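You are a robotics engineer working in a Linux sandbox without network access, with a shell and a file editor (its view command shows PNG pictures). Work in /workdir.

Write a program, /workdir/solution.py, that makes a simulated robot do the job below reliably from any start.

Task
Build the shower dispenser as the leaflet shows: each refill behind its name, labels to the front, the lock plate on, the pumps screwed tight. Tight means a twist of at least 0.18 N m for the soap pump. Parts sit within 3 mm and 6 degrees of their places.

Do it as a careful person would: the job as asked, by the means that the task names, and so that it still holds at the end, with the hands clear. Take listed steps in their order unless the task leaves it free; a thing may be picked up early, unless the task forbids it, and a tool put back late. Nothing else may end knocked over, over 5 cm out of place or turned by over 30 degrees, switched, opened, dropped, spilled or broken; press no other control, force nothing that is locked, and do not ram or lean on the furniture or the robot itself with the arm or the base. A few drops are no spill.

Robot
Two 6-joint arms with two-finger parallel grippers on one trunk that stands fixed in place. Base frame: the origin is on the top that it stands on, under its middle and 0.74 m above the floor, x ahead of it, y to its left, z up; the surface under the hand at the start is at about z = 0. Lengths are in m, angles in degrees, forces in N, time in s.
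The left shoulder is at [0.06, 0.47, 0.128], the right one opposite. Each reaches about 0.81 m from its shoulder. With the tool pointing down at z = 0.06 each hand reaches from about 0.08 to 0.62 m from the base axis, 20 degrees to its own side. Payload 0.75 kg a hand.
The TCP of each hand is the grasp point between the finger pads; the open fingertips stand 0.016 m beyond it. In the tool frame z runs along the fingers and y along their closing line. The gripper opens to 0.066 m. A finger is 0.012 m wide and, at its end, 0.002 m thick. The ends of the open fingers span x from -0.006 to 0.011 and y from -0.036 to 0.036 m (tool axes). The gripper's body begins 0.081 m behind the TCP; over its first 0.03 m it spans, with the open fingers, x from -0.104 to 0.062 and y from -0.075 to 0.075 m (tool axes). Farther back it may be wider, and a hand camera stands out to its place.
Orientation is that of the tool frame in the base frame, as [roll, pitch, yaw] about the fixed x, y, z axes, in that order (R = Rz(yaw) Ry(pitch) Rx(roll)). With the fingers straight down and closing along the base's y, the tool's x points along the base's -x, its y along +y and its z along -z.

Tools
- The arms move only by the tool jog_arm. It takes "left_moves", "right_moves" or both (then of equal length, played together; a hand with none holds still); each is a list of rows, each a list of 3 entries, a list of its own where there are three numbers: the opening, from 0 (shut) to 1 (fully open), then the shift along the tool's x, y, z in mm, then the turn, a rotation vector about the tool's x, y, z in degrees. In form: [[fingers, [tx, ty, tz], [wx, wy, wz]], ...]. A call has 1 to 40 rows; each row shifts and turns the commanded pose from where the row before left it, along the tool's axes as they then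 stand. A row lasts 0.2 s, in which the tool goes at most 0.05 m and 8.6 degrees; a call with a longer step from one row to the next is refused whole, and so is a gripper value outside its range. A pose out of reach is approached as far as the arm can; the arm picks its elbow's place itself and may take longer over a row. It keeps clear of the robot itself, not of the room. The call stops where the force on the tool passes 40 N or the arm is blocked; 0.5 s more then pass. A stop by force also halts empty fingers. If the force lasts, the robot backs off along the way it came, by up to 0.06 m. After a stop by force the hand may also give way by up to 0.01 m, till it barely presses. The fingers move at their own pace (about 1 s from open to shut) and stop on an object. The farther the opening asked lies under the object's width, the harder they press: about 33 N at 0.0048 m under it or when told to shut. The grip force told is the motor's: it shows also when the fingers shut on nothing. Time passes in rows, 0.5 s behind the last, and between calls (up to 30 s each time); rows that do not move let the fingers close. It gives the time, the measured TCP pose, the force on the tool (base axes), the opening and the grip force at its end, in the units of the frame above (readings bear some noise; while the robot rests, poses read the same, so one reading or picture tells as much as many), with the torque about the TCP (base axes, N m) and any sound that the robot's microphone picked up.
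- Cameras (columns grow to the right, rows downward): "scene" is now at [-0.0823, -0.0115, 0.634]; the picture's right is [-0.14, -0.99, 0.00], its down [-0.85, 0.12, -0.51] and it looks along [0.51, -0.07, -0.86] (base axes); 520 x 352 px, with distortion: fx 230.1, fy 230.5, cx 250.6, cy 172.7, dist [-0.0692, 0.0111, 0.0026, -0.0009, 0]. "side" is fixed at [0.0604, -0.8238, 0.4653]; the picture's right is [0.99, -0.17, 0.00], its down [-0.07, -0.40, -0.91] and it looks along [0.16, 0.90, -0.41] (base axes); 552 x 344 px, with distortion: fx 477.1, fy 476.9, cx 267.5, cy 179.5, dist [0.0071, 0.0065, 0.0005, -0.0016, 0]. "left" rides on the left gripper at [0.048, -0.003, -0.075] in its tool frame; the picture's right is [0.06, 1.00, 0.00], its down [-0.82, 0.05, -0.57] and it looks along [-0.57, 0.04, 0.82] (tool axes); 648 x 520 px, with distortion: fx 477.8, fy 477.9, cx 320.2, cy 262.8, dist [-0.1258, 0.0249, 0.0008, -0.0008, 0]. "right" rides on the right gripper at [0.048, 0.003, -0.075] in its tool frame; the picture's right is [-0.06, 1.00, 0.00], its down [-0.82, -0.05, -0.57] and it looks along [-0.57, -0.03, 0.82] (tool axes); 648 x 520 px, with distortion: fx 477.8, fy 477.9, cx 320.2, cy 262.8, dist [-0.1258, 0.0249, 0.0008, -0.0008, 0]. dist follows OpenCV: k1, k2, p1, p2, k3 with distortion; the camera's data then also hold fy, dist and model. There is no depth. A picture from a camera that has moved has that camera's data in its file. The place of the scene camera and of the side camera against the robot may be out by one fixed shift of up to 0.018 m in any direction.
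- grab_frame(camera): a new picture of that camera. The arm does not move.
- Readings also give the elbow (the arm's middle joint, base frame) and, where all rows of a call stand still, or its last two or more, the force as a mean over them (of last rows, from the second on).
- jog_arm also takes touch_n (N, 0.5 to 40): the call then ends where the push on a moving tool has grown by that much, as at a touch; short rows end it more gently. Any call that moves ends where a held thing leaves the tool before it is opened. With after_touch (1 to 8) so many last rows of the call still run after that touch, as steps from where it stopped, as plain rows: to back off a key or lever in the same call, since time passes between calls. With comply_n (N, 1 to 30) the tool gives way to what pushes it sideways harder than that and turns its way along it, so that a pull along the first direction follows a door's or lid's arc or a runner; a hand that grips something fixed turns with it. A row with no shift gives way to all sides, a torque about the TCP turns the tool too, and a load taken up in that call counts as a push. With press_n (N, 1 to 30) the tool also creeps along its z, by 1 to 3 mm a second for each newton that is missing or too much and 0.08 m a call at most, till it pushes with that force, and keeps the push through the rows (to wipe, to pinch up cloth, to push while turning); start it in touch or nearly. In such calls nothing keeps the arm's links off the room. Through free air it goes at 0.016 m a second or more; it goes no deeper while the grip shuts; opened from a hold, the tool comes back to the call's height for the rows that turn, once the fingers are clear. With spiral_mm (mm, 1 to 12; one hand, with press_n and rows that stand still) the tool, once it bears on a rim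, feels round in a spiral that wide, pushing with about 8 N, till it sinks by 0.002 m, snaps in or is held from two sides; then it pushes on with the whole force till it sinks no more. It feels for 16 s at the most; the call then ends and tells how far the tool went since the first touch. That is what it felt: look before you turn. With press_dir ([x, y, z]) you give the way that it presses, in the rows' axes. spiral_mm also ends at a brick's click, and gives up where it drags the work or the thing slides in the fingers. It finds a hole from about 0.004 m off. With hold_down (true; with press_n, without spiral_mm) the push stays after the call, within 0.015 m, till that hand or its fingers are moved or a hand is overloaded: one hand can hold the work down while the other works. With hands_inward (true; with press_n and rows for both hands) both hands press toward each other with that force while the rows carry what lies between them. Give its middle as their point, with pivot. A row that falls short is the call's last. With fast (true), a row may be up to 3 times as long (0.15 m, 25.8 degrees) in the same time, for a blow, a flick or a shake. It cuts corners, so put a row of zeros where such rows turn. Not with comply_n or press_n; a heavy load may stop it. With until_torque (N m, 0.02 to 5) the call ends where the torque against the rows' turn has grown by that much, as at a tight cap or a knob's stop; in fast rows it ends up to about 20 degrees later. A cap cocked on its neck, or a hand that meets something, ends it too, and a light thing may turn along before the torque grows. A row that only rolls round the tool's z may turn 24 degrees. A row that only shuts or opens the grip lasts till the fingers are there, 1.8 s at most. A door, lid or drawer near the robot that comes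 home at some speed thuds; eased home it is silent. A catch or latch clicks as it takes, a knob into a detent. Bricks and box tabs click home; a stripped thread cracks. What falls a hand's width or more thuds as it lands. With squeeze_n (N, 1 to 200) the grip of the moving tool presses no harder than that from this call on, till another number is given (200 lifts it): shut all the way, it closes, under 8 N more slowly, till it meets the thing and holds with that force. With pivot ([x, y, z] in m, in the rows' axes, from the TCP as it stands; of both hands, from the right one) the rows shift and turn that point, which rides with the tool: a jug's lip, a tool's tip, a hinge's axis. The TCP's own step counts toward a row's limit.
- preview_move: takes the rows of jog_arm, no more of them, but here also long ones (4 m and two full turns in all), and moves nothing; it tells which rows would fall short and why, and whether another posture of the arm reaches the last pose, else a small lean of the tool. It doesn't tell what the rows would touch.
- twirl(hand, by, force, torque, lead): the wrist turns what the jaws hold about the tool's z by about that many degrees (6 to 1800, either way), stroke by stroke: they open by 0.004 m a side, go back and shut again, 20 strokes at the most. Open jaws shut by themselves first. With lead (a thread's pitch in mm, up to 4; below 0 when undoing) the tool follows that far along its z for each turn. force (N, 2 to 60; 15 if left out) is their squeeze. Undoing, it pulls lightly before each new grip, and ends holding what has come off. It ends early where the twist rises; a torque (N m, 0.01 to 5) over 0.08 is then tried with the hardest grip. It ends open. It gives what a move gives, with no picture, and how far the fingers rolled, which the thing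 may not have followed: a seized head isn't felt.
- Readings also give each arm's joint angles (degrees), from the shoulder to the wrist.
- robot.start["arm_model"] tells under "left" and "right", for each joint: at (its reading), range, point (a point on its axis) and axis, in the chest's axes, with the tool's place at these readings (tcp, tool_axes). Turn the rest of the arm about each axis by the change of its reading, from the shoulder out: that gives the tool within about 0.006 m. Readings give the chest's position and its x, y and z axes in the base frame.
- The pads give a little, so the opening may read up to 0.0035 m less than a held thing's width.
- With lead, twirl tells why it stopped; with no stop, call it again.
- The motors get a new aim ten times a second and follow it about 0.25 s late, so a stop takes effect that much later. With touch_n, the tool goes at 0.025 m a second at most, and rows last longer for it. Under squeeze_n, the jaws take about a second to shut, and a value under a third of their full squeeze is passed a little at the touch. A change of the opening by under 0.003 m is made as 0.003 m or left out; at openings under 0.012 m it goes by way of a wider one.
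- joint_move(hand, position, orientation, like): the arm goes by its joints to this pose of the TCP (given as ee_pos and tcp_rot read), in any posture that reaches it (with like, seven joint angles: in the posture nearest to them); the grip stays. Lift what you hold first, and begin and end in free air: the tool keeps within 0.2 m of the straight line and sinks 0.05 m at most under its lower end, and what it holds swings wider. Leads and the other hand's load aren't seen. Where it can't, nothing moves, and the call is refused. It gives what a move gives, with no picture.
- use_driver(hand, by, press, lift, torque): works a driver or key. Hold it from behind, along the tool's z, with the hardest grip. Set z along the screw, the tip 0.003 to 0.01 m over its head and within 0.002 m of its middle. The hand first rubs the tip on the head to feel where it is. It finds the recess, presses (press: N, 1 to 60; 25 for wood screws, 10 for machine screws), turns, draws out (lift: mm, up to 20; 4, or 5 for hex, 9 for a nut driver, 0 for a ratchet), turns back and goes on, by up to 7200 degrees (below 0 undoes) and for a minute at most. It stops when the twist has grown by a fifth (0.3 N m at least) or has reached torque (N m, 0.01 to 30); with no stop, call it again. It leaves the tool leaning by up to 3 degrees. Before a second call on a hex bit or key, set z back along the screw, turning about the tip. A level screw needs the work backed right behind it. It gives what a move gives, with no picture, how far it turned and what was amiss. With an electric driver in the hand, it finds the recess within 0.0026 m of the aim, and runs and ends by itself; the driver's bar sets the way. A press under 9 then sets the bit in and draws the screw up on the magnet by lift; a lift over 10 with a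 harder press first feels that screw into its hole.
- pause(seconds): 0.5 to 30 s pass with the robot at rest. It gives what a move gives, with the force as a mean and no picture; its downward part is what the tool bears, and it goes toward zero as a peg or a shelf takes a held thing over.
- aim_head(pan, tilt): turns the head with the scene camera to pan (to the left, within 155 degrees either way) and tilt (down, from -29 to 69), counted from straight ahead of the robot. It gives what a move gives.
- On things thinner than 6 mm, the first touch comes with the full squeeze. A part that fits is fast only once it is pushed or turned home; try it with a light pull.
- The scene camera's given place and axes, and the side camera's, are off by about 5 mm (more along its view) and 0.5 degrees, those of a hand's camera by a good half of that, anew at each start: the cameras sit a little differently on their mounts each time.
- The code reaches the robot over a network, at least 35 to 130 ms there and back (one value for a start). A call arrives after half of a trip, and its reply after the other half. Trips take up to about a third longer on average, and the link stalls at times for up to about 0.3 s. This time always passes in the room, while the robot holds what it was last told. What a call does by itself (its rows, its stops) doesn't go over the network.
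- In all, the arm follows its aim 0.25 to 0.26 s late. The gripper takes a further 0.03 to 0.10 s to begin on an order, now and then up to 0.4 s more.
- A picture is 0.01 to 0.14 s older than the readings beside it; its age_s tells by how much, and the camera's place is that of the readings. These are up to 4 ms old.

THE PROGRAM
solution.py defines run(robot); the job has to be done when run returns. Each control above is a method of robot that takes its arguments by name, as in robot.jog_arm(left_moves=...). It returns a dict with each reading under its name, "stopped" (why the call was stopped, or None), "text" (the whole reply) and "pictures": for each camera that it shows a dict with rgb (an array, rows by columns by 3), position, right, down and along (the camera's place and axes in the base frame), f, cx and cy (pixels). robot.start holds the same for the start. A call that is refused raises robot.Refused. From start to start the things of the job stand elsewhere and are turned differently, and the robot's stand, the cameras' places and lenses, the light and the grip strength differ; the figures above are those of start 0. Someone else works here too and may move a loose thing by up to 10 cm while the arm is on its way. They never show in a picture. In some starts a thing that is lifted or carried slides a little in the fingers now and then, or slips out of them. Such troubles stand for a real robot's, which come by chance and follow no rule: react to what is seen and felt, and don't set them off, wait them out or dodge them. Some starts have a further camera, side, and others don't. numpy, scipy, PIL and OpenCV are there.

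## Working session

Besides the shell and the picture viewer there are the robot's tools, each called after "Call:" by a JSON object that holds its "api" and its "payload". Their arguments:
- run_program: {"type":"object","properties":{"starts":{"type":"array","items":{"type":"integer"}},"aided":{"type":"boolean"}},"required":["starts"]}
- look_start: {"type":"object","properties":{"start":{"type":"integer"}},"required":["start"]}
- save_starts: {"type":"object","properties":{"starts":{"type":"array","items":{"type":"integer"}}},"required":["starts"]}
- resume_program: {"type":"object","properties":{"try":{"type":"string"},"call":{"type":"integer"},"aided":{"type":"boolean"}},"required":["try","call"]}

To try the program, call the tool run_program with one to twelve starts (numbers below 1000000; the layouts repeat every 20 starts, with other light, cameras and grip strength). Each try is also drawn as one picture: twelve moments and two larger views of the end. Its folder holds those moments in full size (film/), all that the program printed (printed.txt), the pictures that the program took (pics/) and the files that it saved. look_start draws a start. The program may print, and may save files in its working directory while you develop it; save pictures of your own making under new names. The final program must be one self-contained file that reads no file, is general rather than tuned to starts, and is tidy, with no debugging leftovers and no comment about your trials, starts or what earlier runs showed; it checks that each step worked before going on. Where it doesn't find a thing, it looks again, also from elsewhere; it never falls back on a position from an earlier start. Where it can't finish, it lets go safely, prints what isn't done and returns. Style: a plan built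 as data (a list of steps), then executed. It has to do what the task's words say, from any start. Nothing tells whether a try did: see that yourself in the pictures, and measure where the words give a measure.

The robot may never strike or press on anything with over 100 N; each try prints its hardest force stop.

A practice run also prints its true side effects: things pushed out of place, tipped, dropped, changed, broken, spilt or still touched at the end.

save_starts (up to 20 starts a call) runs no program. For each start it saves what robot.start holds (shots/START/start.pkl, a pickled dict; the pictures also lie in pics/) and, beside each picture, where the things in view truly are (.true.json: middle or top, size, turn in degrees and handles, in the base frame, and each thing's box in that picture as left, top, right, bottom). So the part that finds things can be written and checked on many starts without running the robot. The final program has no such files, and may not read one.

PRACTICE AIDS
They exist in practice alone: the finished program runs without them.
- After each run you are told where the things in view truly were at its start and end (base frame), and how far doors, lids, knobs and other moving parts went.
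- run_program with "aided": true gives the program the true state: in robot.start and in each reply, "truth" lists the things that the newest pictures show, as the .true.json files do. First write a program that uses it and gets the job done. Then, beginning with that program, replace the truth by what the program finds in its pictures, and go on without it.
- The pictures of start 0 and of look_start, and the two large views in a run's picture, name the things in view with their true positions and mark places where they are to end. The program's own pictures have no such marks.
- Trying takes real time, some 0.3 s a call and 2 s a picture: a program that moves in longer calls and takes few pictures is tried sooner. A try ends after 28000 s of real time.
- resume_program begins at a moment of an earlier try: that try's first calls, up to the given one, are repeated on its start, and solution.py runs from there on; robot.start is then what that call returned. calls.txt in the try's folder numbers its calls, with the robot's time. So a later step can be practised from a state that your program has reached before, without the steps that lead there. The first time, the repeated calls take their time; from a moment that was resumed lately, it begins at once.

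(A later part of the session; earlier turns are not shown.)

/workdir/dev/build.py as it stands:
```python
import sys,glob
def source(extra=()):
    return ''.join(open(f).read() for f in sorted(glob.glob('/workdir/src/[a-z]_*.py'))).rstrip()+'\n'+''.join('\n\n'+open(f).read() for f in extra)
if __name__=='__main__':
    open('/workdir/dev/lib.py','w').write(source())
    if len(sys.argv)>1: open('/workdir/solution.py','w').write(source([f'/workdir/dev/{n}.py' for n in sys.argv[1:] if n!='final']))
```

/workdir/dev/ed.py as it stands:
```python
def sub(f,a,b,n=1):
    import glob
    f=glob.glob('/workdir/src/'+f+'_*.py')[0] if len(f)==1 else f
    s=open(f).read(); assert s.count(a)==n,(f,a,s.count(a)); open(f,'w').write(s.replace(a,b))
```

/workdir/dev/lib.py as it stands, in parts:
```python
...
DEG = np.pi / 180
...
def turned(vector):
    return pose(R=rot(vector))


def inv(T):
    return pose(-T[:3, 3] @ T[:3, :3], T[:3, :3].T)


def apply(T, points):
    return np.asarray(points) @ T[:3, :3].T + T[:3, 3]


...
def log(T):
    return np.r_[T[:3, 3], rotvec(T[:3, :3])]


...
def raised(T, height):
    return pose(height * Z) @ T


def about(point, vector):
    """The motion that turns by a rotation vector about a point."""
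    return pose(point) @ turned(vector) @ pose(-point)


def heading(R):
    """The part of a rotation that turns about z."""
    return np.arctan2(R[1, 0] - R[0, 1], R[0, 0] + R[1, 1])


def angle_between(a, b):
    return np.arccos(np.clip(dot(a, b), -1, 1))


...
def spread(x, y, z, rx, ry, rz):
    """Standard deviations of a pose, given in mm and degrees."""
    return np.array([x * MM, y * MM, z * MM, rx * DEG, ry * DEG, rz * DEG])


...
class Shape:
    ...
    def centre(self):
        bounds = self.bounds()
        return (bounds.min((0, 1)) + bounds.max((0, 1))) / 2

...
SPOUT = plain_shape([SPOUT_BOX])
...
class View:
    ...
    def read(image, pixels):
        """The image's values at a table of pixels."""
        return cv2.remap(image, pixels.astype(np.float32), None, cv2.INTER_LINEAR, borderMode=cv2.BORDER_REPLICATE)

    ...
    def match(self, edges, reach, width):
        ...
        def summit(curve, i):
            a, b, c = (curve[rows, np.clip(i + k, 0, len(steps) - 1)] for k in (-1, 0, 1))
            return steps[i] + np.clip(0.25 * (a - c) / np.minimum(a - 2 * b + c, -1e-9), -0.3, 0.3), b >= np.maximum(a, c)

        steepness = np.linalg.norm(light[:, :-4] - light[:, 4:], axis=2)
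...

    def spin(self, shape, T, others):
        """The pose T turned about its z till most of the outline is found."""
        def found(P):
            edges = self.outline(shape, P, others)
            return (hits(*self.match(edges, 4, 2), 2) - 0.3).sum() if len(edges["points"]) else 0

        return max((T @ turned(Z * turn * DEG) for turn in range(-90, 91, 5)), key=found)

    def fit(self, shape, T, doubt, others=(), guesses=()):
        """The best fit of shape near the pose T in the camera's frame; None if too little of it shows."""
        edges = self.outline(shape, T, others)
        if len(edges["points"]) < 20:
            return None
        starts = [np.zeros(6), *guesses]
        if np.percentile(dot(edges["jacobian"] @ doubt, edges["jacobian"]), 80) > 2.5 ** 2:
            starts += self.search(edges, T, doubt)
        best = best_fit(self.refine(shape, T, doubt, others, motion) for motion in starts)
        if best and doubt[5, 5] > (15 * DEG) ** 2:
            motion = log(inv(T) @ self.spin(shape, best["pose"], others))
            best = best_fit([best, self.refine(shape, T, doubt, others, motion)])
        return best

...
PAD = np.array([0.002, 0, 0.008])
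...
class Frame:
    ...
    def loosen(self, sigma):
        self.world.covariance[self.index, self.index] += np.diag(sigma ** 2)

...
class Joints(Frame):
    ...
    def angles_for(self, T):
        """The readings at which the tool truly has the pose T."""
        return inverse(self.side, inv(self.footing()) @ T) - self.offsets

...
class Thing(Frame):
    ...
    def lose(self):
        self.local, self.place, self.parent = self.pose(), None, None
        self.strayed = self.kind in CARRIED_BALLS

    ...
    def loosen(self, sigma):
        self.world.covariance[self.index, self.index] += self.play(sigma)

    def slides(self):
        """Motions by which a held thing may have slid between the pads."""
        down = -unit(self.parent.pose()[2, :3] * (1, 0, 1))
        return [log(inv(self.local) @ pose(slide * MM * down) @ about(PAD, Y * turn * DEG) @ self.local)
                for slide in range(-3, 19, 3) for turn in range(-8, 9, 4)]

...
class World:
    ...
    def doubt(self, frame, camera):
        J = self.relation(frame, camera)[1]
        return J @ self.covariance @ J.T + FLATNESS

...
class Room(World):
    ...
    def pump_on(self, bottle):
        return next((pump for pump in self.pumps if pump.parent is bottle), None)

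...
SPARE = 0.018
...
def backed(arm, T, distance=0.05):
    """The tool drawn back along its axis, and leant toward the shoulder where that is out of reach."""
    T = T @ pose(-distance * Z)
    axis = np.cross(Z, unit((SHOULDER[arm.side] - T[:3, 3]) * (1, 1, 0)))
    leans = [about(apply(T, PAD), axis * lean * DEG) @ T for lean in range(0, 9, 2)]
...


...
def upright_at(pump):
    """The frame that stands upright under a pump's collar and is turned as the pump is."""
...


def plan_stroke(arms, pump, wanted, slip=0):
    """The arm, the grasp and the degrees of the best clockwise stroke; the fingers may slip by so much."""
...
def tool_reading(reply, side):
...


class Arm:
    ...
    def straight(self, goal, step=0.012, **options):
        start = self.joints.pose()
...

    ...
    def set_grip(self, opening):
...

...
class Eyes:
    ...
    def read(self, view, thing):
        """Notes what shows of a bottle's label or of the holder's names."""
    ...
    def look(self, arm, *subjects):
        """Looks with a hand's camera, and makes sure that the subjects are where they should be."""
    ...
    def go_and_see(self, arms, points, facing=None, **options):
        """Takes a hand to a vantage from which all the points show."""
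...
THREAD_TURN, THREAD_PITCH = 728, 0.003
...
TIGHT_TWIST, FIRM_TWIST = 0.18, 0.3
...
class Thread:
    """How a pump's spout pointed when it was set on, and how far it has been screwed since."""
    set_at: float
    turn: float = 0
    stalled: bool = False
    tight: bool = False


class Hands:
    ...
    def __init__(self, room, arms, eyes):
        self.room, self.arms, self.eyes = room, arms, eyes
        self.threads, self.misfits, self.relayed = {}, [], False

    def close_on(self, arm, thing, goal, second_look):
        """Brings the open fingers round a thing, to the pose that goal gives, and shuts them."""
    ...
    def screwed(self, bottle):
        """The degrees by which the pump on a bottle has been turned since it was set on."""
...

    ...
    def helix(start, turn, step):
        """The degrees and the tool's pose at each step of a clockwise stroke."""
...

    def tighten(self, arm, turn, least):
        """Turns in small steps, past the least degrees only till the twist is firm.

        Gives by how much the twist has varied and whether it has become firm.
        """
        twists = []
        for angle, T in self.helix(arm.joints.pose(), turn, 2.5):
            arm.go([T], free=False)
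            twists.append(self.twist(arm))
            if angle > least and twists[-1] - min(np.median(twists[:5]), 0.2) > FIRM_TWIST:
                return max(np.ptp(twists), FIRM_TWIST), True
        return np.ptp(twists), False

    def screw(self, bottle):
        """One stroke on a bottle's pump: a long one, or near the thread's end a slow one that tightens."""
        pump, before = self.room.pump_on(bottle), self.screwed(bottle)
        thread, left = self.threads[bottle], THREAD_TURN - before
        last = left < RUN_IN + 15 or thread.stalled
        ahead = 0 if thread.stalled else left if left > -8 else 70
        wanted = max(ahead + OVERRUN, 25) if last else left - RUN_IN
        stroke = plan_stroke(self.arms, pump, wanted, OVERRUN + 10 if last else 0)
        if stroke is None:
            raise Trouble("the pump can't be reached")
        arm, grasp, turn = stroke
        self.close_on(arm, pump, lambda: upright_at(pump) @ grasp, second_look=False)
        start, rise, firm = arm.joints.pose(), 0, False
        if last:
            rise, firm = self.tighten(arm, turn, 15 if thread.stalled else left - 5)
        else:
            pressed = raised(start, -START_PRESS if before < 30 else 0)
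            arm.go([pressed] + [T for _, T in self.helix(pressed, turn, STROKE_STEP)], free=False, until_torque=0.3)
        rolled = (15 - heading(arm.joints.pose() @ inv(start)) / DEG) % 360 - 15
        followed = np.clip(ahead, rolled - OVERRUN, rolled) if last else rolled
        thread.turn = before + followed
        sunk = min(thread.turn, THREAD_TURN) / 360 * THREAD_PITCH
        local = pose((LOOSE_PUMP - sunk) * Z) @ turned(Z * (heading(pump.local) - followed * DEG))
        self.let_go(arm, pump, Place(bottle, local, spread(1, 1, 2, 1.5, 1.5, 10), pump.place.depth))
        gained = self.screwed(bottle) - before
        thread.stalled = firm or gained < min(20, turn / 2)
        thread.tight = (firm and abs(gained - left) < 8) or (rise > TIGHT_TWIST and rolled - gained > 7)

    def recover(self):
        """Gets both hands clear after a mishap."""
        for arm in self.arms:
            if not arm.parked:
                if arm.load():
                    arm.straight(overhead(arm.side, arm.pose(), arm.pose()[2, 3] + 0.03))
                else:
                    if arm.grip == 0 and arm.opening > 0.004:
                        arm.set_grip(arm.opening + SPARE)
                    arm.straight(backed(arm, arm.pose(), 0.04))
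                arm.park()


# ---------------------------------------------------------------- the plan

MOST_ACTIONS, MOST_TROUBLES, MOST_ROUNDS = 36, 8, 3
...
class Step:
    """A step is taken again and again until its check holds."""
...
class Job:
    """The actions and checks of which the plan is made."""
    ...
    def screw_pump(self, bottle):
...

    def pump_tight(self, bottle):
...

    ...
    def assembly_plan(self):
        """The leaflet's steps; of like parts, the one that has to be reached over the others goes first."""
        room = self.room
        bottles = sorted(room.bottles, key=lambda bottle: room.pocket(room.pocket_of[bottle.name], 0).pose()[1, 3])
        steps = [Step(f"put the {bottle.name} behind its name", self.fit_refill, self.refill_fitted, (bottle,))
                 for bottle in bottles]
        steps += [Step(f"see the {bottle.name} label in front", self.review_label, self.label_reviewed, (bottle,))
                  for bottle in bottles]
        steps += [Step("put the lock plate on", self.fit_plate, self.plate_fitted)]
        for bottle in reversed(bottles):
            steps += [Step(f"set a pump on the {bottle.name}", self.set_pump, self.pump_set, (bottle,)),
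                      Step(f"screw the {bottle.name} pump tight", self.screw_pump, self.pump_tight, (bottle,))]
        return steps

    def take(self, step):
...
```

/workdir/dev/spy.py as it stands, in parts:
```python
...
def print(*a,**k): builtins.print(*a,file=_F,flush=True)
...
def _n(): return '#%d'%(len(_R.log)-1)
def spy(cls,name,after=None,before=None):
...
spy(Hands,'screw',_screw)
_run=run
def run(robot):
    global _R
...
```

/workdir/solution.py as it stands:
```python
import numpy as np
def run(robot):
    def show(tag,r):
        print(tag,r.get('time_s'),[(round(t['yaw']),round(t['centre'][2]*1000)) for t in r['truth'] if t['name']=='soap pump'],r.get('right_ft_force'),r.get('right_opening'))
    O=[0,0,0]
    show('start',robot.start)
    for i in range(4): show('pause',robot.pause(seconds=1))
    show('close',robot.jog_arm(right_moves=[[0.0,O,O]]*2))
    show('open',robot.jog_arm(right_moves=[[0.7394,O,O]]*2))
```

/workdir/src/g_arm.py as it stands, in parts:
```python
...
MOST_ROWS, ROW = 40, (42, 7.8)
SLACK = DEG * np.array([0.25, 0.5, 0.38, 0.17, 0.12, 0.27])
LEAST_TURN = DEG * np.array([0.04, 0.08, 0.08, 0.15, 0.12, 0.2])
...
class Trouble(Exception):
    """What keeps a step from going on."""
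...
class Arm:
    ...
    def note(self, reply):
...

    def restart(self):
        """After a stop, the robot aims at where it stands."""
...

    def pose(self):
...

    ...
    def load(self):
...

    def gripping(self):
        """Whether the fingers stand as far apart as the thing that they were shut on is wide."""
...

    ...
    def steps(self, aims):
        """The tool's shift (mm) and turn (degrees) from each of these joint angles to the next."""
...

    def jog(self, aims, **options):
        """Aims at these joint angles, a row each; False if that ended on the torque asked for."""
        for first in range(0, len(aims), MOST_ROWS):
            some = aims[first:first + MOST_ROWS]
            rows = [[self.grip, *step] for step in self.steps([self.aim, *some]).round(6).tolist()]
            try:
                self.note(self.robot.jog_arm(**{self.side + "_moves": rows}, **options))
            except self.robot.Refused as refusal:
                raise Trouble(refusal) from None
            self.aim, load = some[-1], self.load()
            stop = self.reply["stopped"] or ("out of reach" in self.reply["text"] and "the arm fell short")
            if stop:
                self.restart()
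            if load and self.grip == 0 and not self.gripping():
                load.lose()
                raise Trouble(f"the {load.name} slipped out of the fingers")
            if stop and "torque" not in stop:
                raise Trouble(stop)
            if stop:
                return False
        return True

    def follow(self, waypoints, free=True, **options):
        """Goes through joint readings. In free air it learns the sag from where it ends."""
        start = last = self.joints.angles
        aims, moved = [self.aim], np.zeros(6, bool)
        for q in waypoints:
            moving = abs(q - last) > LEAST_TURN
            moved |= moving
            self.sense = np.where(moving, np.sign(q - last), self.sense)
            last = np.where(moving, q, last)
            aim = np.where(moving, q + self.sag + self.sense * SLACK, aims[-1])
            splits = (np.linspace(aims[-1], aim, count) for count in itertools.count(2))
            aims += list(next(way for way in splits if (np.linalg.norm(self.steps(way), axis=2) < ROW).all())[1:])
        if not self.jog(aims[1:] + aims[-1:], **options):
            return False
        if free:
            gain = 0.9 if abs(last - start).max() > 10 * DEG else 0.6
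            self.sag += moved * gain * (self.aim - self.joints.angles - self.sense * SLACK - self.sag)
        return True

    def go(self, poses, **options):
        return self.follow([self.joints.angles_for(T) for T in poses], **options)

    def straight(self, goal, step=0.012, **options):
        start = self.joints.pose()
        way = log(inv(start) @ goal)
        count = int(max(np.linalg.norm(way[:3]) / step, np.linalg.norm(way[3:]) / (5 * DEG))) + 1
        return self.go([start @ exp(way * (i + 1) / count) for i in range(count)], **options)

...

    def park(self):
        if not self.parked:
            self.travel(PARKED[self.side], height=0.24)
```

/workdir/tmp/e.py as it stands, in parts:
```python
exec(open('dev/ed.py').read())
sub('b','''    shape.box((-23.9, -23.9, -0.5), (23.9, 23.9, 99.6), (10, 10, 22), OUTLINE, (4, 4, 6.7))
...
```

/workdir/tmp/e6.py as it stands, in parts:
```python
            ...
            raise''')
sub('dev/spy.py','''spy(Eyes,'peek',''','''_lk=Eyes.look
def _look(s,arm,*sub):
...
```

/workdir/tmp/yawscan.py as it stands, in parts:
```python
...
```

```bash
cd /workdir && export OMP_NUM_THREADS=1 OPENBLAS_NUM_THREADS=1 && python - <<'E'
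exec(open('dev/ed.py').read())
s=open('src/g_arm.py').read()
a=s.index('    def jog(self'); b=s.index('    def go(self')
s=s[:a]+'''    def jog(self, aims, **options):
        """Aims at these joint angles in turn; False if that ended on the torque asked for."""
        way = [self.aim]
        for aim in aims:
            splits = (np.linspace(way[-1], aim, count) for count in itertools.count(2))
            way += list(next(split for split in splits if (np.linalg.norm(self.steps(split), axis=2) < ROW).all())[1:])
        for first in range(0, len(way) - 1, MOST_ROWS):
            part = way[first:first + MOST_ROWS + 1]
            rows = [[self.grip, *step] for step in self.steps(part).round(6).tolist()]
            try:
                self.note(self.robot.jog_arm(**{self.side + "_moves": rows}, **options))
            except self.robot.Refused as refusal:
                raise Trouble(refusal) from None
            self.aim, load = part[-1], self.load()
            stop = self.reply["stopped"] or ("out of reach" in self.reply["text"] and "the arm fell short")
            if stop:
                self.restart()
            if load and self.grip == 0 and not self.gripping():
                load.lose()
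                raise Trouble(f"the {load.name} slipped out of the fingers")
            if stop and "torque" not in stop:
                raise Trouble(stop)
            if stop:
                return False
        return True

    def aims_for(self, waypoints):
        """The joint angles to aim at so as to pass through these readings."""
        last, aims = self.joints.angles, [self.aim]
        for q in waypoints:
            moving = abs(q - last) > LEAST_TURN
            self.sense = np.where(moving, np.sign(q - last), self.sense)
            last = np.where(moving, q, last)
            aims.append(np.where(moving, q + self.sag + self.sense * SLACK, aims[-1]))
        return aims[1:]

    def follow(self, waypoints, free=True, **options):
        """Goes through joint readings. In free air it learns the sag from where it ends."""
        ways, aims = abs(np.array(waypoints) - self.joints.angles), self.aims_for(waypoints)
        if self.jog(aims + aims[-1:], **options) and free:
            gain = (ways > LEAST_TURN).any(0) * (0.9 if ways[-1].max() > 10 * DEG else 0.6)
            self.sag += gain * (self.aim - self.joints.angles - self.sense * SLACK - self.sag)

'''+s[b:]
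s=s.replace('        return self.follow([self.joints.angles_for(T)','        self.follow([self.joints.angles_for(T)').replace('        return self.go([start @','        self.go([start @')
open('src/g_arm.py','w').write(s)
sub('d','for slide in range(-3, 19, 3)','for slide in range(-9, 19, 3)')
sub('c','''    def spin(self, shape, T, others):
        """The pose T turned about its z till most of the outline is found."""''','''    def spin(self, shape, T, others, reach):
        """The pose T turned about its z, within a reach, till most of the outline is found."""''')
sub('c','''        return max((T @ turned(Z * turn * DEG) for turn in range(-90, 91, 5)), key=found)
''','''        return max((T @ turned(Z * turn) for turn in np.arange(-reach, reach, 5 * DEG)), key=found)
''')
sub('c','''            motion = log(inv(T) @ self.spin(shape, best["pose"], others))
''','''            motion = log(inv(T) @ self.spin(shape, best["pose"], others, min(3 * doubt[5, 5] ** 0.5, np.pi)))
''')
sub('i','''    """How a pump's spout pointed when it was set on, and how far it has been screwed since."""
    set_at: float
    turn: float = 0
    stalled: bool = False
    tight: bool = False
''','''    """How a pump's spout pointed when it was set on, how far it has been screwed since and how far it goes."""
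    set_at: float
    turn: float = 0
    end: float = THREAD_TURN
    stalled: bool = False
    tight: bool = False
''')
sub('i','''        self.threads, self.misfits, self.relayed = {}, [], False
''','''        self.threads, self.seen_tight, self.misfits, self.relayed = {}, set(), [], False
''')
sub('i','''        twists = []
        for angle, T in self.helix(arm.joints.pose(), turn, 2.5):
            arm.go([T], free=False)
''','''        angles, poses = zip(*self.helix(arm.joints.pose(), turn, 2.5))
        twists = []
        for angle, aim in zip(angles, arm.aims_for(map(arm.joints.angles_for, poses))):
            arm.jog([aim] * 2)
''')
sub('i','''        thread, left = self.threads[bottle], THREAD_TURN - before
''','''        thread, left = self.threads[bottle], self.threads[bottle].end - before
''')
sub('i','''        arm, grasp, turn = stroke
''','''        arm, grasp, turn = stroke
        self.seen_tight.clear()
''')
sub('i','''(rise > TIGHT_TWIST and rolled - gained > 7)
''','''(rise > TIGHT_TWIST and rolled - gained > 7)
        if thread.tight:
            thread.end = before + gained

    def review(self, bottle):
        """Looks whether the spout of a tight pump still points as it did."""
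        pump, thread = self.room.pump_on(bottle), self.threads[bottle]
        arm = self.eyes.go_and_see(self.arms, [apply(pump.pose(), SPOUT.centre())])
        if arm is None:
            raise Trouble("the pump can't be looked at")
        pump.loosen(spread(0, 0, 0, 0, 0, 60))
        self.eyes.look(arm, pump)
        if self.room.doubt(pump, bottle)[5, 5] < (3 * DEG) ** 2:
            thread.tight = thread.stalled = abs(self.screwed(bottle) - thread.end) < 6
            if thread.tight:
                self.seen_tight.add(bottle)
''')
sub('j','''    def park(self):
''','''    def review_pumps(self):
        """The work on one pump may jolt another loose."""
        for bottle in self.room.bottles:
            if not self.pump_tight(bottle):
                return self.screw_pump(bottle)
        self.hands.review(next(bottle for bottle in self.room.bottles if bottle not in self.hands.seen_tight))

    def pumps_reviewed(self):
        return all(self.pump_tight(bottle) and bottle in self.hands.seen_tight for bottle in self.room.bottles)

    def park(self):
''')
sub('j','''self.pump_tight, (bottle,))]
        return steps
''','''self.pump_tight, (bottle,))]
        return steps + [Step("see that the pumps have stayed tight", self.review_pumps, self.pumps_reviewed)]
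''')
sub('dev/spy.py','''_run=run
''','''spy(Hands,'review',lambda o,s,b:print(_n(),'  REVIEW',b.name[:4],'%.1f sd %.1f'%(s.screwed(b)-s.threads[b].end,s.room.doubt(s.room.pump_on(b),b)[5,5]**.5/DEG),s.threads[b].tight))
_run=run
''')
E
grep -n "follow(\|\.go(\|straight(" src/*.py | grep -i "if \|return\|= " ; sed -n '/^def _dropping/,$p' dev/drop.py | head -3; python dev/build.py dbg spy && cp solution.py dev/old/027.py; python -c "import sys; sys.path.insert(0,'dev'); import lib"; awk 'length>120{print FILENAME": "FNR}' src/*.py
```

```text
def _dropping(s,waypoints,free=True,**o):
    global _rng
    if _rng is None: _rng=np.random.default_rng(zlib.crc32(str(s.robot.start['left_ee_pos']).encode())+SEED)
src/c_vision.py: 152
```

```bash
cd /workdir && export OMP_NUM_THREADS=1 OPENBLAS_NUM_THREADS=1 && python - <<'E'
exec(open('dev/ed.py').read())
sub('g','''        """Aims at these joint angles in turn; False if that ended on the torque asked for."""''','''        """Aims at these joint angles in turn; only a stop on the torque asked for is no trouble."""''')
sub('g','''            if stop:
                return False
        return True
''','''            if stop:
                break
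''')
sub('g','''        if self.jog(aims + aims[-1:], **options) and free:
''','''        self.jog(aims + aims[-1:], **options)
        if free:
''')
sub('c','''            return steps[i] + np.clip(0.25 * (a - c) / np.minimum(a - 2 * b + c, -1e-9), -0.3, 0.3), b >= np.maximum(a, c)
''','''            shift = np.clip(0.25 * (a - c) / np.minimum(a - 2 * b + c, -1e-9), -0.3, 0.3)
            return steps[i] + shift, b >= np.maximum(a, c)
''')
E
cat > dev/loose.py <<'E'
# practice only: turns a tight pump back before the review, and hides that from the room
_rp=Job.review_pumps; _once=[]
def _loosen(s):
    if not _once:
        _once.append(1); rng=np.random.default_rng(len(_R.log)); b=s.room.bottles[rng.integers(3)]; by=rng.choice([12,25,38,38,70,130])
        pump=s.room.pump_on(b); keep=pump.local.copy()
        arm,grasp,turn=plan_stroke(s.arms,pump,by,0) or (None,)*3
        P=pump.local.copy(); pump.local=P@turned(Z*by*DEG); st=plan_stroke(s.arms,pump,by,0); pump.local=P
        if st:
            arm,grasp,turn=st; grasp=turned(Z*(by-turn)*DEG)@grasp
            s.hands.close_on(arm,pump,lambda:upright_at(pump)@grasp,False)
            start=arm.joints.pose()
            arm.go([raised(about(apply(start,PAD),Z*a*DEG)@start,THREAD_PITCH*a/360) for a in np.linspace(0,turn,int(turn/5)+2)[1:]],free=False)
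            arm.set_grip(arm.width+SPARE); arm.straight(backed(arm,arm.pose()))
            print(_n(),'LOOSENED',b.name,turn)
    return _rp(s)
Job.review_pumps=_loosen
E
python dev/build.py dbg spy loose && cp solution.py dev/old/027.py; awk 'length>120{print FILENAME": "FNR}' src/*.py
```

```text
(no output)
```

Call:
{"api": "run_program", "payload": {"starts": [4,8,12,13,15,16], "aided": true}}

```text
start 4: the program ran to its end; ended at 1111 s after 730 calls; force stops 0; side effects: none; picture: runs/027_start4/film.png
truly, at the start (base frame, m): dispenser holder middle [0.379, -0.006, 0.07], turned -104.0 degrees; shampoo refill middle [0.45, 0.247, 0.06], turned -105.0 degrees; conditioner refill middle [0.432, 0.339, 0.06], turned -106.0 degrees; body wash refill middle [0.242, 0.259, 0.06], turned 20.0 degrees; lock plate middle [0.194, 0.021, 0.019], turned -97.0 degrees; soap pump middle [0.246, -0.251, 0.07], turned -14.0 degrees; soap pump middle [0.309, -0.266, 0.07], turned -14.0 degrees; soap pump middle [0.373, -0.282, 0.07], turned -14.0 degrees; pump stand middle [0.311, -0.259, 0.037], turned -104.0 degrees; plate rest middle [0.194, 0.021, 0.008], turned -97.0 degrees; leaflet middle [0.613, 0.157, 0.133], turned -86.0 degrees
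truly, at the end (base frame, m): dispenser holder middle [0.379, -0.006, 0.07], turned -104.0 degrees; shampoo refill middle [0.399, 0.072, 0.074], turned -105.0 degrees; conditioner refill middle [0.379, -0.005, 0.074], turned -106.0 degrees; body wash refill middle [0.359, -0.083, 0.074], turned -106.0 degrees; lock plate middle [0.378, -0.005, 0.117], turned 76.0 degrees; soap pump middle [0.393, 0.075, 0.104], turned -121.0 degrees; soap pump middle [0.353, -0.081, 0.104], turned -104.0 degrees; soap pump middle [0.373, -0.002, 0.104], turned -118.0 degrees; pump stand middle [0.311, -0.259, 0.037], turned -103.0 degrees; leaflet middle [0.613, 0.157, 0.133], turned -86.0 degrees
The dispenser is built. END calls 731 cpu 144

start 8: the program ran to its end; ended at 1007 s after 613 calls; force stops 0; side effects: none; picture: runs/027_start8/film.png
truly, at the start (base frame, m): dispenser holder middle [0.374, 0.03, 0.07], turned -95.0 degrees; shampoo refill middle [0.382, 0.249, 0.06], turned -89.0 degrees; conditioner refill middle [0.386, 0.406, 0.06], turned -32.0 degrees; body wash refill middle [0.296, 0.297, 0.06], turned 154.0 degrees; lock plate middle [0.215, 0.103, 0.019], turned -76.0 degrees; soap pump middle [0.323, -0.236, 0.07], turned -3.0 degrees; soap pump middle [0.387, -0.239, 0.07], turned -3.0 degrees; soap pump middle [0.453, -0.243, 0.07], turned -3.0 degrees; pump stand middle [0.388, -0.231, 0.037], turned -93.0 degrees; plate rest middle [0.215, 0.103, 0.008], turned -76.0 degrees; leaflet middle [0.599, 0.159, 0.133], turned -80.0 degrees
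truly, at the end (base frame, m): dispenser holder middle [0.374, 0.03, 0.07], turned -95.0 degrees; shampoo refill middle [0.38, 0.11, 0.074], turned -96.0 degrees; conditioner refill middle [0.374, 0.03, 0.074], turned -96.0 degrees; body wash refill middle [0.367, -0.05, 0.074], turned -96.0 degrees; lock plate middle [0.374, 0.03, 0.117], turned 85.0 degrees; soap pump middle [0.374, 0.111, 0.104], turned -96.0 degrees; soap pump middle [0.361, -0.047, 0.104], turned -112.0 degrees; soap pump middle [0.367, 0.03, 0.104], turned -95.0 degrees; pump stand middle [0.387, -0.232, 0.037], turned -93.0 degrees; leaflet middle [0.599, 0.159, 0.133], turned -80.0 degrees; plate rest middle [0.214, 0.102, 0.008], turned -76.0 degrees
The dispenser is built. END calls 614 cpu 129

start 12: the program ran to its end; ended at 906 s after 554 calls; force stops 0; side effects: none; picture: runs/027_start12/film.png
truly, at the start (base frame, m): dispenser holder middle [0.365, -0.058, 0.07], turned -94.0 degrees; shampoo refill middle [0.356, 0.206, 0.06], turned 34.0 degrees; conditioner refill middle [0.3, 0.33, 0.06], turned -115.0 degrees; body wash refill middle [0.267, 0.224, 0.06], turned 98.0 degrees; lock plate middle [0.188, -0.039, 0.019], turned -66.0 degrees; soap pump middle [0.274, -0.298, 0.07], turned -8.0 degrees; soap pump middle [0.337, -0.307, 0.07], turned -8.0 degrees; soap pump middle [0.403, -0.316, 0.07], turned -8.0 degrees; pump stand middle [0.339, -0.299, 0.037], turned -98.0 degrees; plate rest middle [0.188, -0.039, 0.008], turned -66.0 degrees; leaflet middle [0.646, -0.022, 0.133], turned -87.0 degrees
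truly, at the end (base frame, m): dispenser holder middle [0.365, -0.058, 0.07], turned -94.0 degrees; shampoo refill middle [0.37, 0.022, 0.074], turned -95.0 degrees; conditioner refill middle [0.365, -0.058, 0.074], turned -95.0 degrees; body wash refill middle [0.36, -0.138, 0.074], turned -96.0 degrees; lock plate middle [0.365, -0.058, 0.117], turned -93.0 degrees; soap pump middle [0.354, -0.138, 0.104], turned -93.0 degrees; soap pump middle [0.359, -0.058, 0.104], turned -93.0 degrees; soap pump middle [0.364, 0.022, 0.104], turned -94.0 degrees; pump stand middle [0.336, -0.301, 0.037], turned -98.0 degrees
The dispenser is built. END calls 555 cpu 124

start 13: the program ran to its end; ended at 1062 s after 684 calls; force stops 0; side effects: none; picture: runs/027_start13/film.png
truly, at the start (base frame, m): dispenser holder middle [0.404, -0.056, 0.07], turned 82.0 degrees; shampoo refill middle [0.462, 0.152, 0.06], turned -147.0 degrees; conditioner refill middle [0.374, 0.221, 0.06], turned -8.0 degrees; body wash refill middle [0.239, 0.174, 0.06], turned -70.0 degrees; lock plate middle [0.221, -0.031, 0.019], turned -90.0 degrees; soap pump middle [0.201, -0.28, 0.07], turned -37.0 degrees; soap pump middle [0.252, -0.319, 0.07], turned -37.0 degrees; soap pump middle [0.305, -0.358, 0.07], turned -37.0 degrees; pump stand middle [0.258, -0.313, 0.037], turned -127.0 degrees; plate rest middle [0.221, -0.031, 0.008], turned -90.0 degrees; leaflet middle [0.612, 0.061, 0.133], turned -89.0 degrees
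truly, at the end (base frame, m): dispenser holder middle [0.404, -0.056, 0.07], turned 82.0 degrees; shampoo refill middle [0.392, -0.135, 0.074], turned 82.0 degrees; conditioner refill middle [0.404, -0.056, 0.074], turned 80.0 degrees; body wash refill middle [0.415, 0.023, 0.074], turned 80.0 degrees; lock plate middle [0.404, -0.056, 0.117], turned 82.0 degrees; soap pump middle [0.422, 0.022, 0.104], turned 81.0 degrees; soap pump middle [0.398, -0.138, 0.104], turned 69.0 degrees; soap pump middle [0.41, -0.057, 0.104], turned 82.0 degrees; pump stand middle [0.257, -0.314, 0.037], turned -126.0 degrees
The dispenser is built. END calls 685 cpu 143

start 15: the program ran to its end; ended at 1018 s after 604 calls; force stops 0; side effects: none; picture: runs/027_start15/film.png
truly, at the start (base frame, m): dispenser holder middle [0.289, 0.044, 0.07], turned 87.0 degrees; shampoo refill middle [0.333, 0.27, 0.06], turned -84.0 degrees; conditioner refill middle [0.325, 0.349, 0.06], turned -22.0 degrees; body wash refill middle [0.133, 0.232, 0.06], turned -66.0 degrees; lock plate middle [0.159, -0.037, 0.019], turned -105.0 degrees; soap pump middle [0.165, -0.291, 0.07], turned 17.0 degrees; soap pump middle [0.227, -0.272, 0.07], turned 17.0 degrees; soap pump middle [0.354, -0.354, 0.013], turned 144.0 degrees; leaflet middle [0.551, 0.099, 0.133], turned -96.0 degrees; plate rest middle [0.159, -0.037, 0.008], turned -105.0 degrees; pump stand middle [0.225, -0.263, 0.037], turned -73.0 degrees
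truly, at the end (base frame, m): dispenser holder middle [0.301, 0.053, 0.07], turned 93.0 degrees; shampoo refill middle [0.305, -0.026, 0.074], turned 92.0 degrees; conditioner refill middle [0.301, 0.053, 0.074], turned 93.0 degrees; body wash refill middle [0.297, 0.133, 0.074], turned 91.0 degrees; lock plate middle [0.301, 0.053, 0.117], turned -87.0 degrees; soap pump middle [0.304, 0.133, 0.104], turned 93.0 degrees; soap pump middle [0.304, 0.048, 0.104], turned 30.0 degrees; soap pump middle [0.312, -0.028, 0.104], turned 76.0 degrees; pump stand middle [0.225, -0.264, 0.037], turned -73.0 degrees; leaflet middle [0.551, 0.099, 0.133], turned -96.0 degrees
The dispenser is built. END calls 605 cpu 136

start 16: the program ran to its end; ended at 914 s after 554 calls; force stops 0; side effects: none; picture: runs/027_start16/film.png
truly, at the start (base frame, m): dispenser holder middle [0.308, -0.041, 0.07], turned 94.0 degrees; shampoo refill middle [0.354, 0.152, 0.06], turned 0.0 degrees; conditioner refill middle [0.243, 0.344, 0.06], turned 26.0 degrees; body wash refill middle [0.266, 0.195, 0.06], turned -72.0 degrees; lock plate middle [0.17, -0.054, 0.019], turned -103.0 degrees; soap pump middle [0.135, -0.32, 0.07], turned 15.0 degrees; soap pump middle [0.197, -0.304, 0.07], turned 15.0 degrees; soap pump middle [0.261, -0.287, 0.07], turned 15.0 degrees; pump stand middle [0.196, -0.296, 0.037], turned -75.0 degrees; leaflet middle [0.578, -0.009, 0.133], turned -87.0 degrees; plate rest middle [0.17, -0.054, 0.008], turned -103.0 degrees
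truly, at the end (base frame, m): dispenser holder middle [0.308, -0.041, 0.07], turned 94.0 degrees; shampoo refill middle [0.313, -0.121, 0.074], turned 92.0 degrees; conditioner refill middle [0.307, -0.041, 0.074], turned 92.0 degrees; body wash refill middle [0.302, 0.039, 0.074], turned 93.0 degrees; lock plate middle [0.307, -0.041, 0.117], turned -86.0 degrees; soap pump middle [0.319, -0.121, 0.104], turned 93.0 degrees; soap pump middle [0.314, -0.04, 0.104], turned 95.0 degrees; soap pump middle [0.309, 0.04, 0.104], turned 95.0 degrees; pump stand middle [0.195, -0.298, 0.037], turned -75.0 degrees
The dispenser is built. END calls 555 cpu 127
```

```bash
cd /workdir; python dev/sm.py 027; python tmp/yawscan.py 27
```

```text
== 027_start12

#43 body-l40 >hold v0.5 -0 
#74 cond-l20 >hold v0.5 0 
#113 sham-l10 >hold v1.3 P 0 
#154 lock-r0 >hold v1.5 P -3 
#191 pump-r30 !#202 SLID pump [ 0.75 -2.25  1.01] 1! >sham !#207 SLID pump [-0.05  0.11  4.75] 1! v2.6 P 1 l255 l586 l700 l728(0.07..0.45,max0.45)T 
#299 pump-r10 >cond !#315 SLID pump [-0.71  0.98 -0.07] 6! v1.3 !#323 SLID pump [-0.17 -0.11 -0.09] 9! -0 r322 r643 r699 r727(0.10..0.44,max0.44)T 
#404 pump-r0 >body v0.6 1 r330 r659 r700 r728(0.10..0.42,max0.42)T !#507 LOOSENED conditioner 130! !#510   REVIEW sham -0.3 sd 0.6 True! !#512   REVIEW body 0.2 sd 0.7 True! !#514   REVIEW cond -116.0 sd 0.6 False! r698 r727(0.10..0.49,max0.49)T !#549   REVIEW sham -0.4 sd 0.7 True! !#551   REVIEW body 0.0 sd 0.6 True! !#553   REVIEW cond -0.1 sd 0.7 True! !The dispenser is built.! !END calls 555 cpu 124!
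low: #211holde0.36
== 027_start13

#49 sham-l0 >None 2 
#78 sham-l50 >hold v2.0 P -2 
#114 cond-l30 >hold v0.8 P -0 
#158 body-l10 >hold v0.5 0 
#197 lock-r10 >hold v2.1 P -0 
#236 pump-r30 >body v1.7 2 l135 l300 l464 l523 l665 l700 l720(0.08..0.16,max0.25) l730(0.13..0.59,max0.59)T 
#423 pump-r20 >cond v1.3 1 r323 r644 r701 r728(0.10..0.48,max0.48)T 
#525 pump-r0 >sham v0.6 1 r322 r642 r700 r742(0.05..0.48,max0.48) r745(0.58..0.63,max0.80)T !#656 LOOSENED shampoo 38! !#659   REVIEW sham -22.2 sd 0.5 False! r742(0.13..0.51,max0.51)T !#679   REVIEW sham -0.2 sd 0.5 True! !#681   REVIEW body -0.3 sd 0.6 True! !#683   REVIEW cond -0.5 sd 0.5 True! !The dispenser is built.! !END calls 685 cpu 143!
low: 
== 027_start15

#44 sham-l10 >hold v0.5 -0 
#87 cond-l0 >hold v0.5 -0 
#119 body-l10 >hold v0.9 P -1 
#172 lock-l0 >hold v0.7 -2 
#214 pump-r40 >body v1.9 2 l254 l576 l700 l728(0.07..0.48,max0.48)T 
#316 pump-r20 >cond v0.9 1 l262 l581 l700 l745(0.09..0.13,max0.19) l785(0.09..0.41,max0.41) l791(0.27..0.31,max0.67)T 
#464 pump-r60 >sham v0.6 1 r314 r635 r700 r745(0.10..0.44,max0.44) r745(0.21..0.21,max0.66)T !# 592 jog_arm STOP stopped in row 25 (right hand): the held thing left the tool; the commanded pose is now the! !see that the pumps have stayed tight: stopped in row 25 (right hand): the held thing left the tool; the comman! !#599   REVIEW sham -0.6 sd 0.7 True! !#601   REVIEW body -0.1 sd 0.7 True! !#603   REVIEW cond -0.4 sd 0.5 True! !The dispenser is built.! !END calls 605 cpu 136!
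low: 
== 027_start16

#34 sham-l30 D:pump stand 0.85 !put the shampoo behind its name: the pump stand has been moved! D:pump stand 0.84 
#46 sham-l30 >hold v1.0 P 1 
#85 cond-l10 >hold v1.0 P -0 
#131 body-l10 >hold v0.6 0 
#163 lock-l10 >hold v0.8 P -2 
#208 pump-r20 >body v1.0 -0 l269 l598 l700 l728(0.12..0.51,max0.51)T 
#318 pump-r10 >cond v0.9 1 r322 r641 r700 r727(0.07..0.40,max0.40)T 
#414 pump-r20 >sham v1.2 2 r322 r643 r700 r729(0.06..0.56,max0.56)T !#515 LOOSENED body wash 25! !#518   REVIEW sham 0.2 sd 0.7 True! !#520   REVIEW body -10.8 sd 0.7 False! r725(0.07..0.25,max0.40)T !#549   REVIEW sham -5.0 sd 0.6 True! !#551   REVIEW body 0.3 sd 0.7 True! !#553   REVIEW cond -0.4 sd 0.5 True! !The dispenser is built.! !END calls 555 cpu 127!
low: 
== 027_start4

#35 body-l30 >hold v1.9 P -0 
#72 cond-l10 >hold v0.4 0 
#109 sham-l0 >hold v1.3 P -0 
#151 lock-l10 >hold v1.3 P 0 
#188 pump-r0 >pump v0.5 -3 !#222 SLID pump [ 0.31 -0.15 -3.86] 1! 
#225 pump-r50 !set a pump on the shampoo: no clear way was found! 
#229 pump-r50 >sham v0.7 1 l240 l562 l699 l743(0.05..0.45,max0.45) l744(0.10..0.47,max0.53)T 
#360 pump-r30 >cond v1.1 1 r149 l305 l469 l624 l699 l740(0.11..0.26,max0.30) l745(0.35..0.58,max0.58) l743(0.18..0.18,max0.52)T 
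#542 pump-r10 >body v0.6 0 r314 r644 r699 r714(0.08..0.10,max0.25) r728(0.09..0.48,max0.48)T !#674 LOOSENED conditioner 67.5! !#677   REVIEW sham -0.1 sd 0.8 True! !#679   REVIEW body 0.1 sd 0.8 True! !#681   REVIEW cond -66.8 sd 0.5 False! r715 r741(0.14..0.46,max0.46)T !#725   REVIEW sham -0.3 sd 0.6 True! !#727   REVIEW body -0.3 sd 0.7 True! !#729   REVIEW cond 0.1 sd 0.8 True! !The dispenser is built.! !END calls 731 cpu 144!
low: 
== 027_start8

#43 body-l20 >hold v0.6 -0 
#77 cond-l0 >hold v0.4 0 
#105 sham-l0 >hold v1.2 P -0 
#149 lock-l0 >hold v1.2 P -2 
#186 pump-r0 >pump v0.6 1 
#222 pump-r60 >sham v0.7 0 l254 l585 l699 l729(0.08..0.47,max0.47)T 
#323 pump-r30 >cond v1.3 2 l256 l578 l699 l728(0.08..0.54,max0.54)T 
#434 pump-r10 >body v0.6 1 r323 r653 r699 r742(0.09..0.50,max0.50) r744(0.13..0.41,max0.62)T !#578 LOOSENED shampoo 38! !#581   REVIEW sham -39.3 sd 0.6 False! l727(0.06..0.49,max0.49)T !#608   REVIEW sham 0.2 sd 0.5 True! !#610   REVIEW body -0.1 sd 0.7 True! !#612   REVIEW cond -0.9 sd 0.6 True! !The dispenser is built.! !END calls 614 cpu 129!
low: 
027_start12 555 []
027_start13 685 []
027_start15 605 ['#591-592 p1 +6 near 185', '#591-592 p0 +5 near 100']
027_start16 555 []
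027_start4 731 []
027_start8 614 []
```

```bash
cd /workdir && cat > tmp/tw.py <<'E'
exec(open('/workdir/dev/replay.py').read())
L=load(sys.argv[1]); a,b=map(int,sys.argv[2:4]); prev=None
for i in range(a,b):
    n,k,o=L[i]
    if n!='jog_arm': print(i,n); continue
    side=[s for s in ('left','right') if s+'_moves' in k][0]
    P=[t for t in o.get('truth',[]) if t['name']=='soap pump']; p=np.array(o[side+'_ee_pos'])
    t=min(P,key=lambda t:np.linalg.norm((p-t['centre'])[:2]))
    B=[x for x in o['truth'] if 'refill' in x['name']]; bt=min(B,key=lambda x:np.linalg.norm((p-x['centre'])[:2])) if B else {'yaw':0,'tilt':0}
    T=tool_reading(o,side); f=np.array(o[side+'_ft_force']); tq=np.array(o[side+'_ft_torque'])
    print(i,side[0],'hand %.1f lean %.0f'%(heading(T@inv(DOWN))/DEG,angle_between(T[:3,2],-Z)/DEG),'pump',t['yaw'],t['tilt'],'bottle',bt['yaw'],'all',[x['yaw'] for x in P],'twist %.2f'%(tq-np.cross(T[:3,:3]@PAD,f))[2],f,'open',o[side+'_opening'],o[side+'_finger_force'])
E
grep stroke runs/027_start4/spy.txt | tail -5 | cut -c1-220;grep stroke runs/027_start13/spy.txt | head -8 | tail -3| cut -c1-220; grep stroke runs/027_start16/spy.txt | tail -1 | cut -c1-220; grep stroke runs/024_start10/spy.txt | head -4 | tail -1| cut -c1-220
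```

```text
#621   stroke ['right'] now 699 guess 700 z 33.7 tight False []
#650   stroke ['right'] now 714 guess 728 z 33.4 tight False [0.12, 0.09, 0.12, 0.08, 0.08, 0.14, 0.17, 0.15, 0.18, 0.19, 0.25, 0.08, 0.11, 0.08, 0.13, 0.13, 0.12, 0.11, 0.1]
#665   stroke ['right'] now 728 guess 714 z 33.3 tight True [0.09, 0.14, 0.17, 0.2, 0.26, 0.41, 0.48]
#694   stroke ['right'] now 715 guess 715 z 33.3 tight False []
#720   stroke ['right'] now 741 guess 743 z 33.3 tight True [0.15, 0.15, 0.18, 0.14, 0.18, 0.18, 0.19, 0.18, 0.19, 0.14, 0.27, 0.31, 0.18, 0.33, 0.46]
#378   stroke ['left'] now 700 guess 700 z 32.8 tight False []
#407   stroke ['left'] now 720 guess 728 z 34.2 tight False [0.2, 0.18, 0.2, 0.14, 0.22, 0.16, 0.17, 0.2, 0.17, 0.25, 0.16, 0.16, 0.11, 0.08, 0.17, 0.17, 0.15, 0.13, 0.16]
#423   stroke ['left'] now 730 guess 720 z 32.8 tight True [0.13, 0.15, 0.26, 0.43, 0.59, 0.56, 0.59]
#546   stroke ['right'] now 725 guess 728 z 32.3 tight True [0.12, 0.07, 0.22, 0.22, 0.33, 0.36, 0.4, 0.35, 0.3, 0.2, 0.26, 0.25]
#367   stroke ['left'] now 713 guess 728 z 32.7 tight True [0.14, 0.11, 0.15, 0.15, 0.11, 0.13, 0.12, 0.1, 0.14, 0.08, 0.22, 0.41, 0.11, 0.11, 0.11, 0.1, 0.13, 0.12, 0.1]
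```

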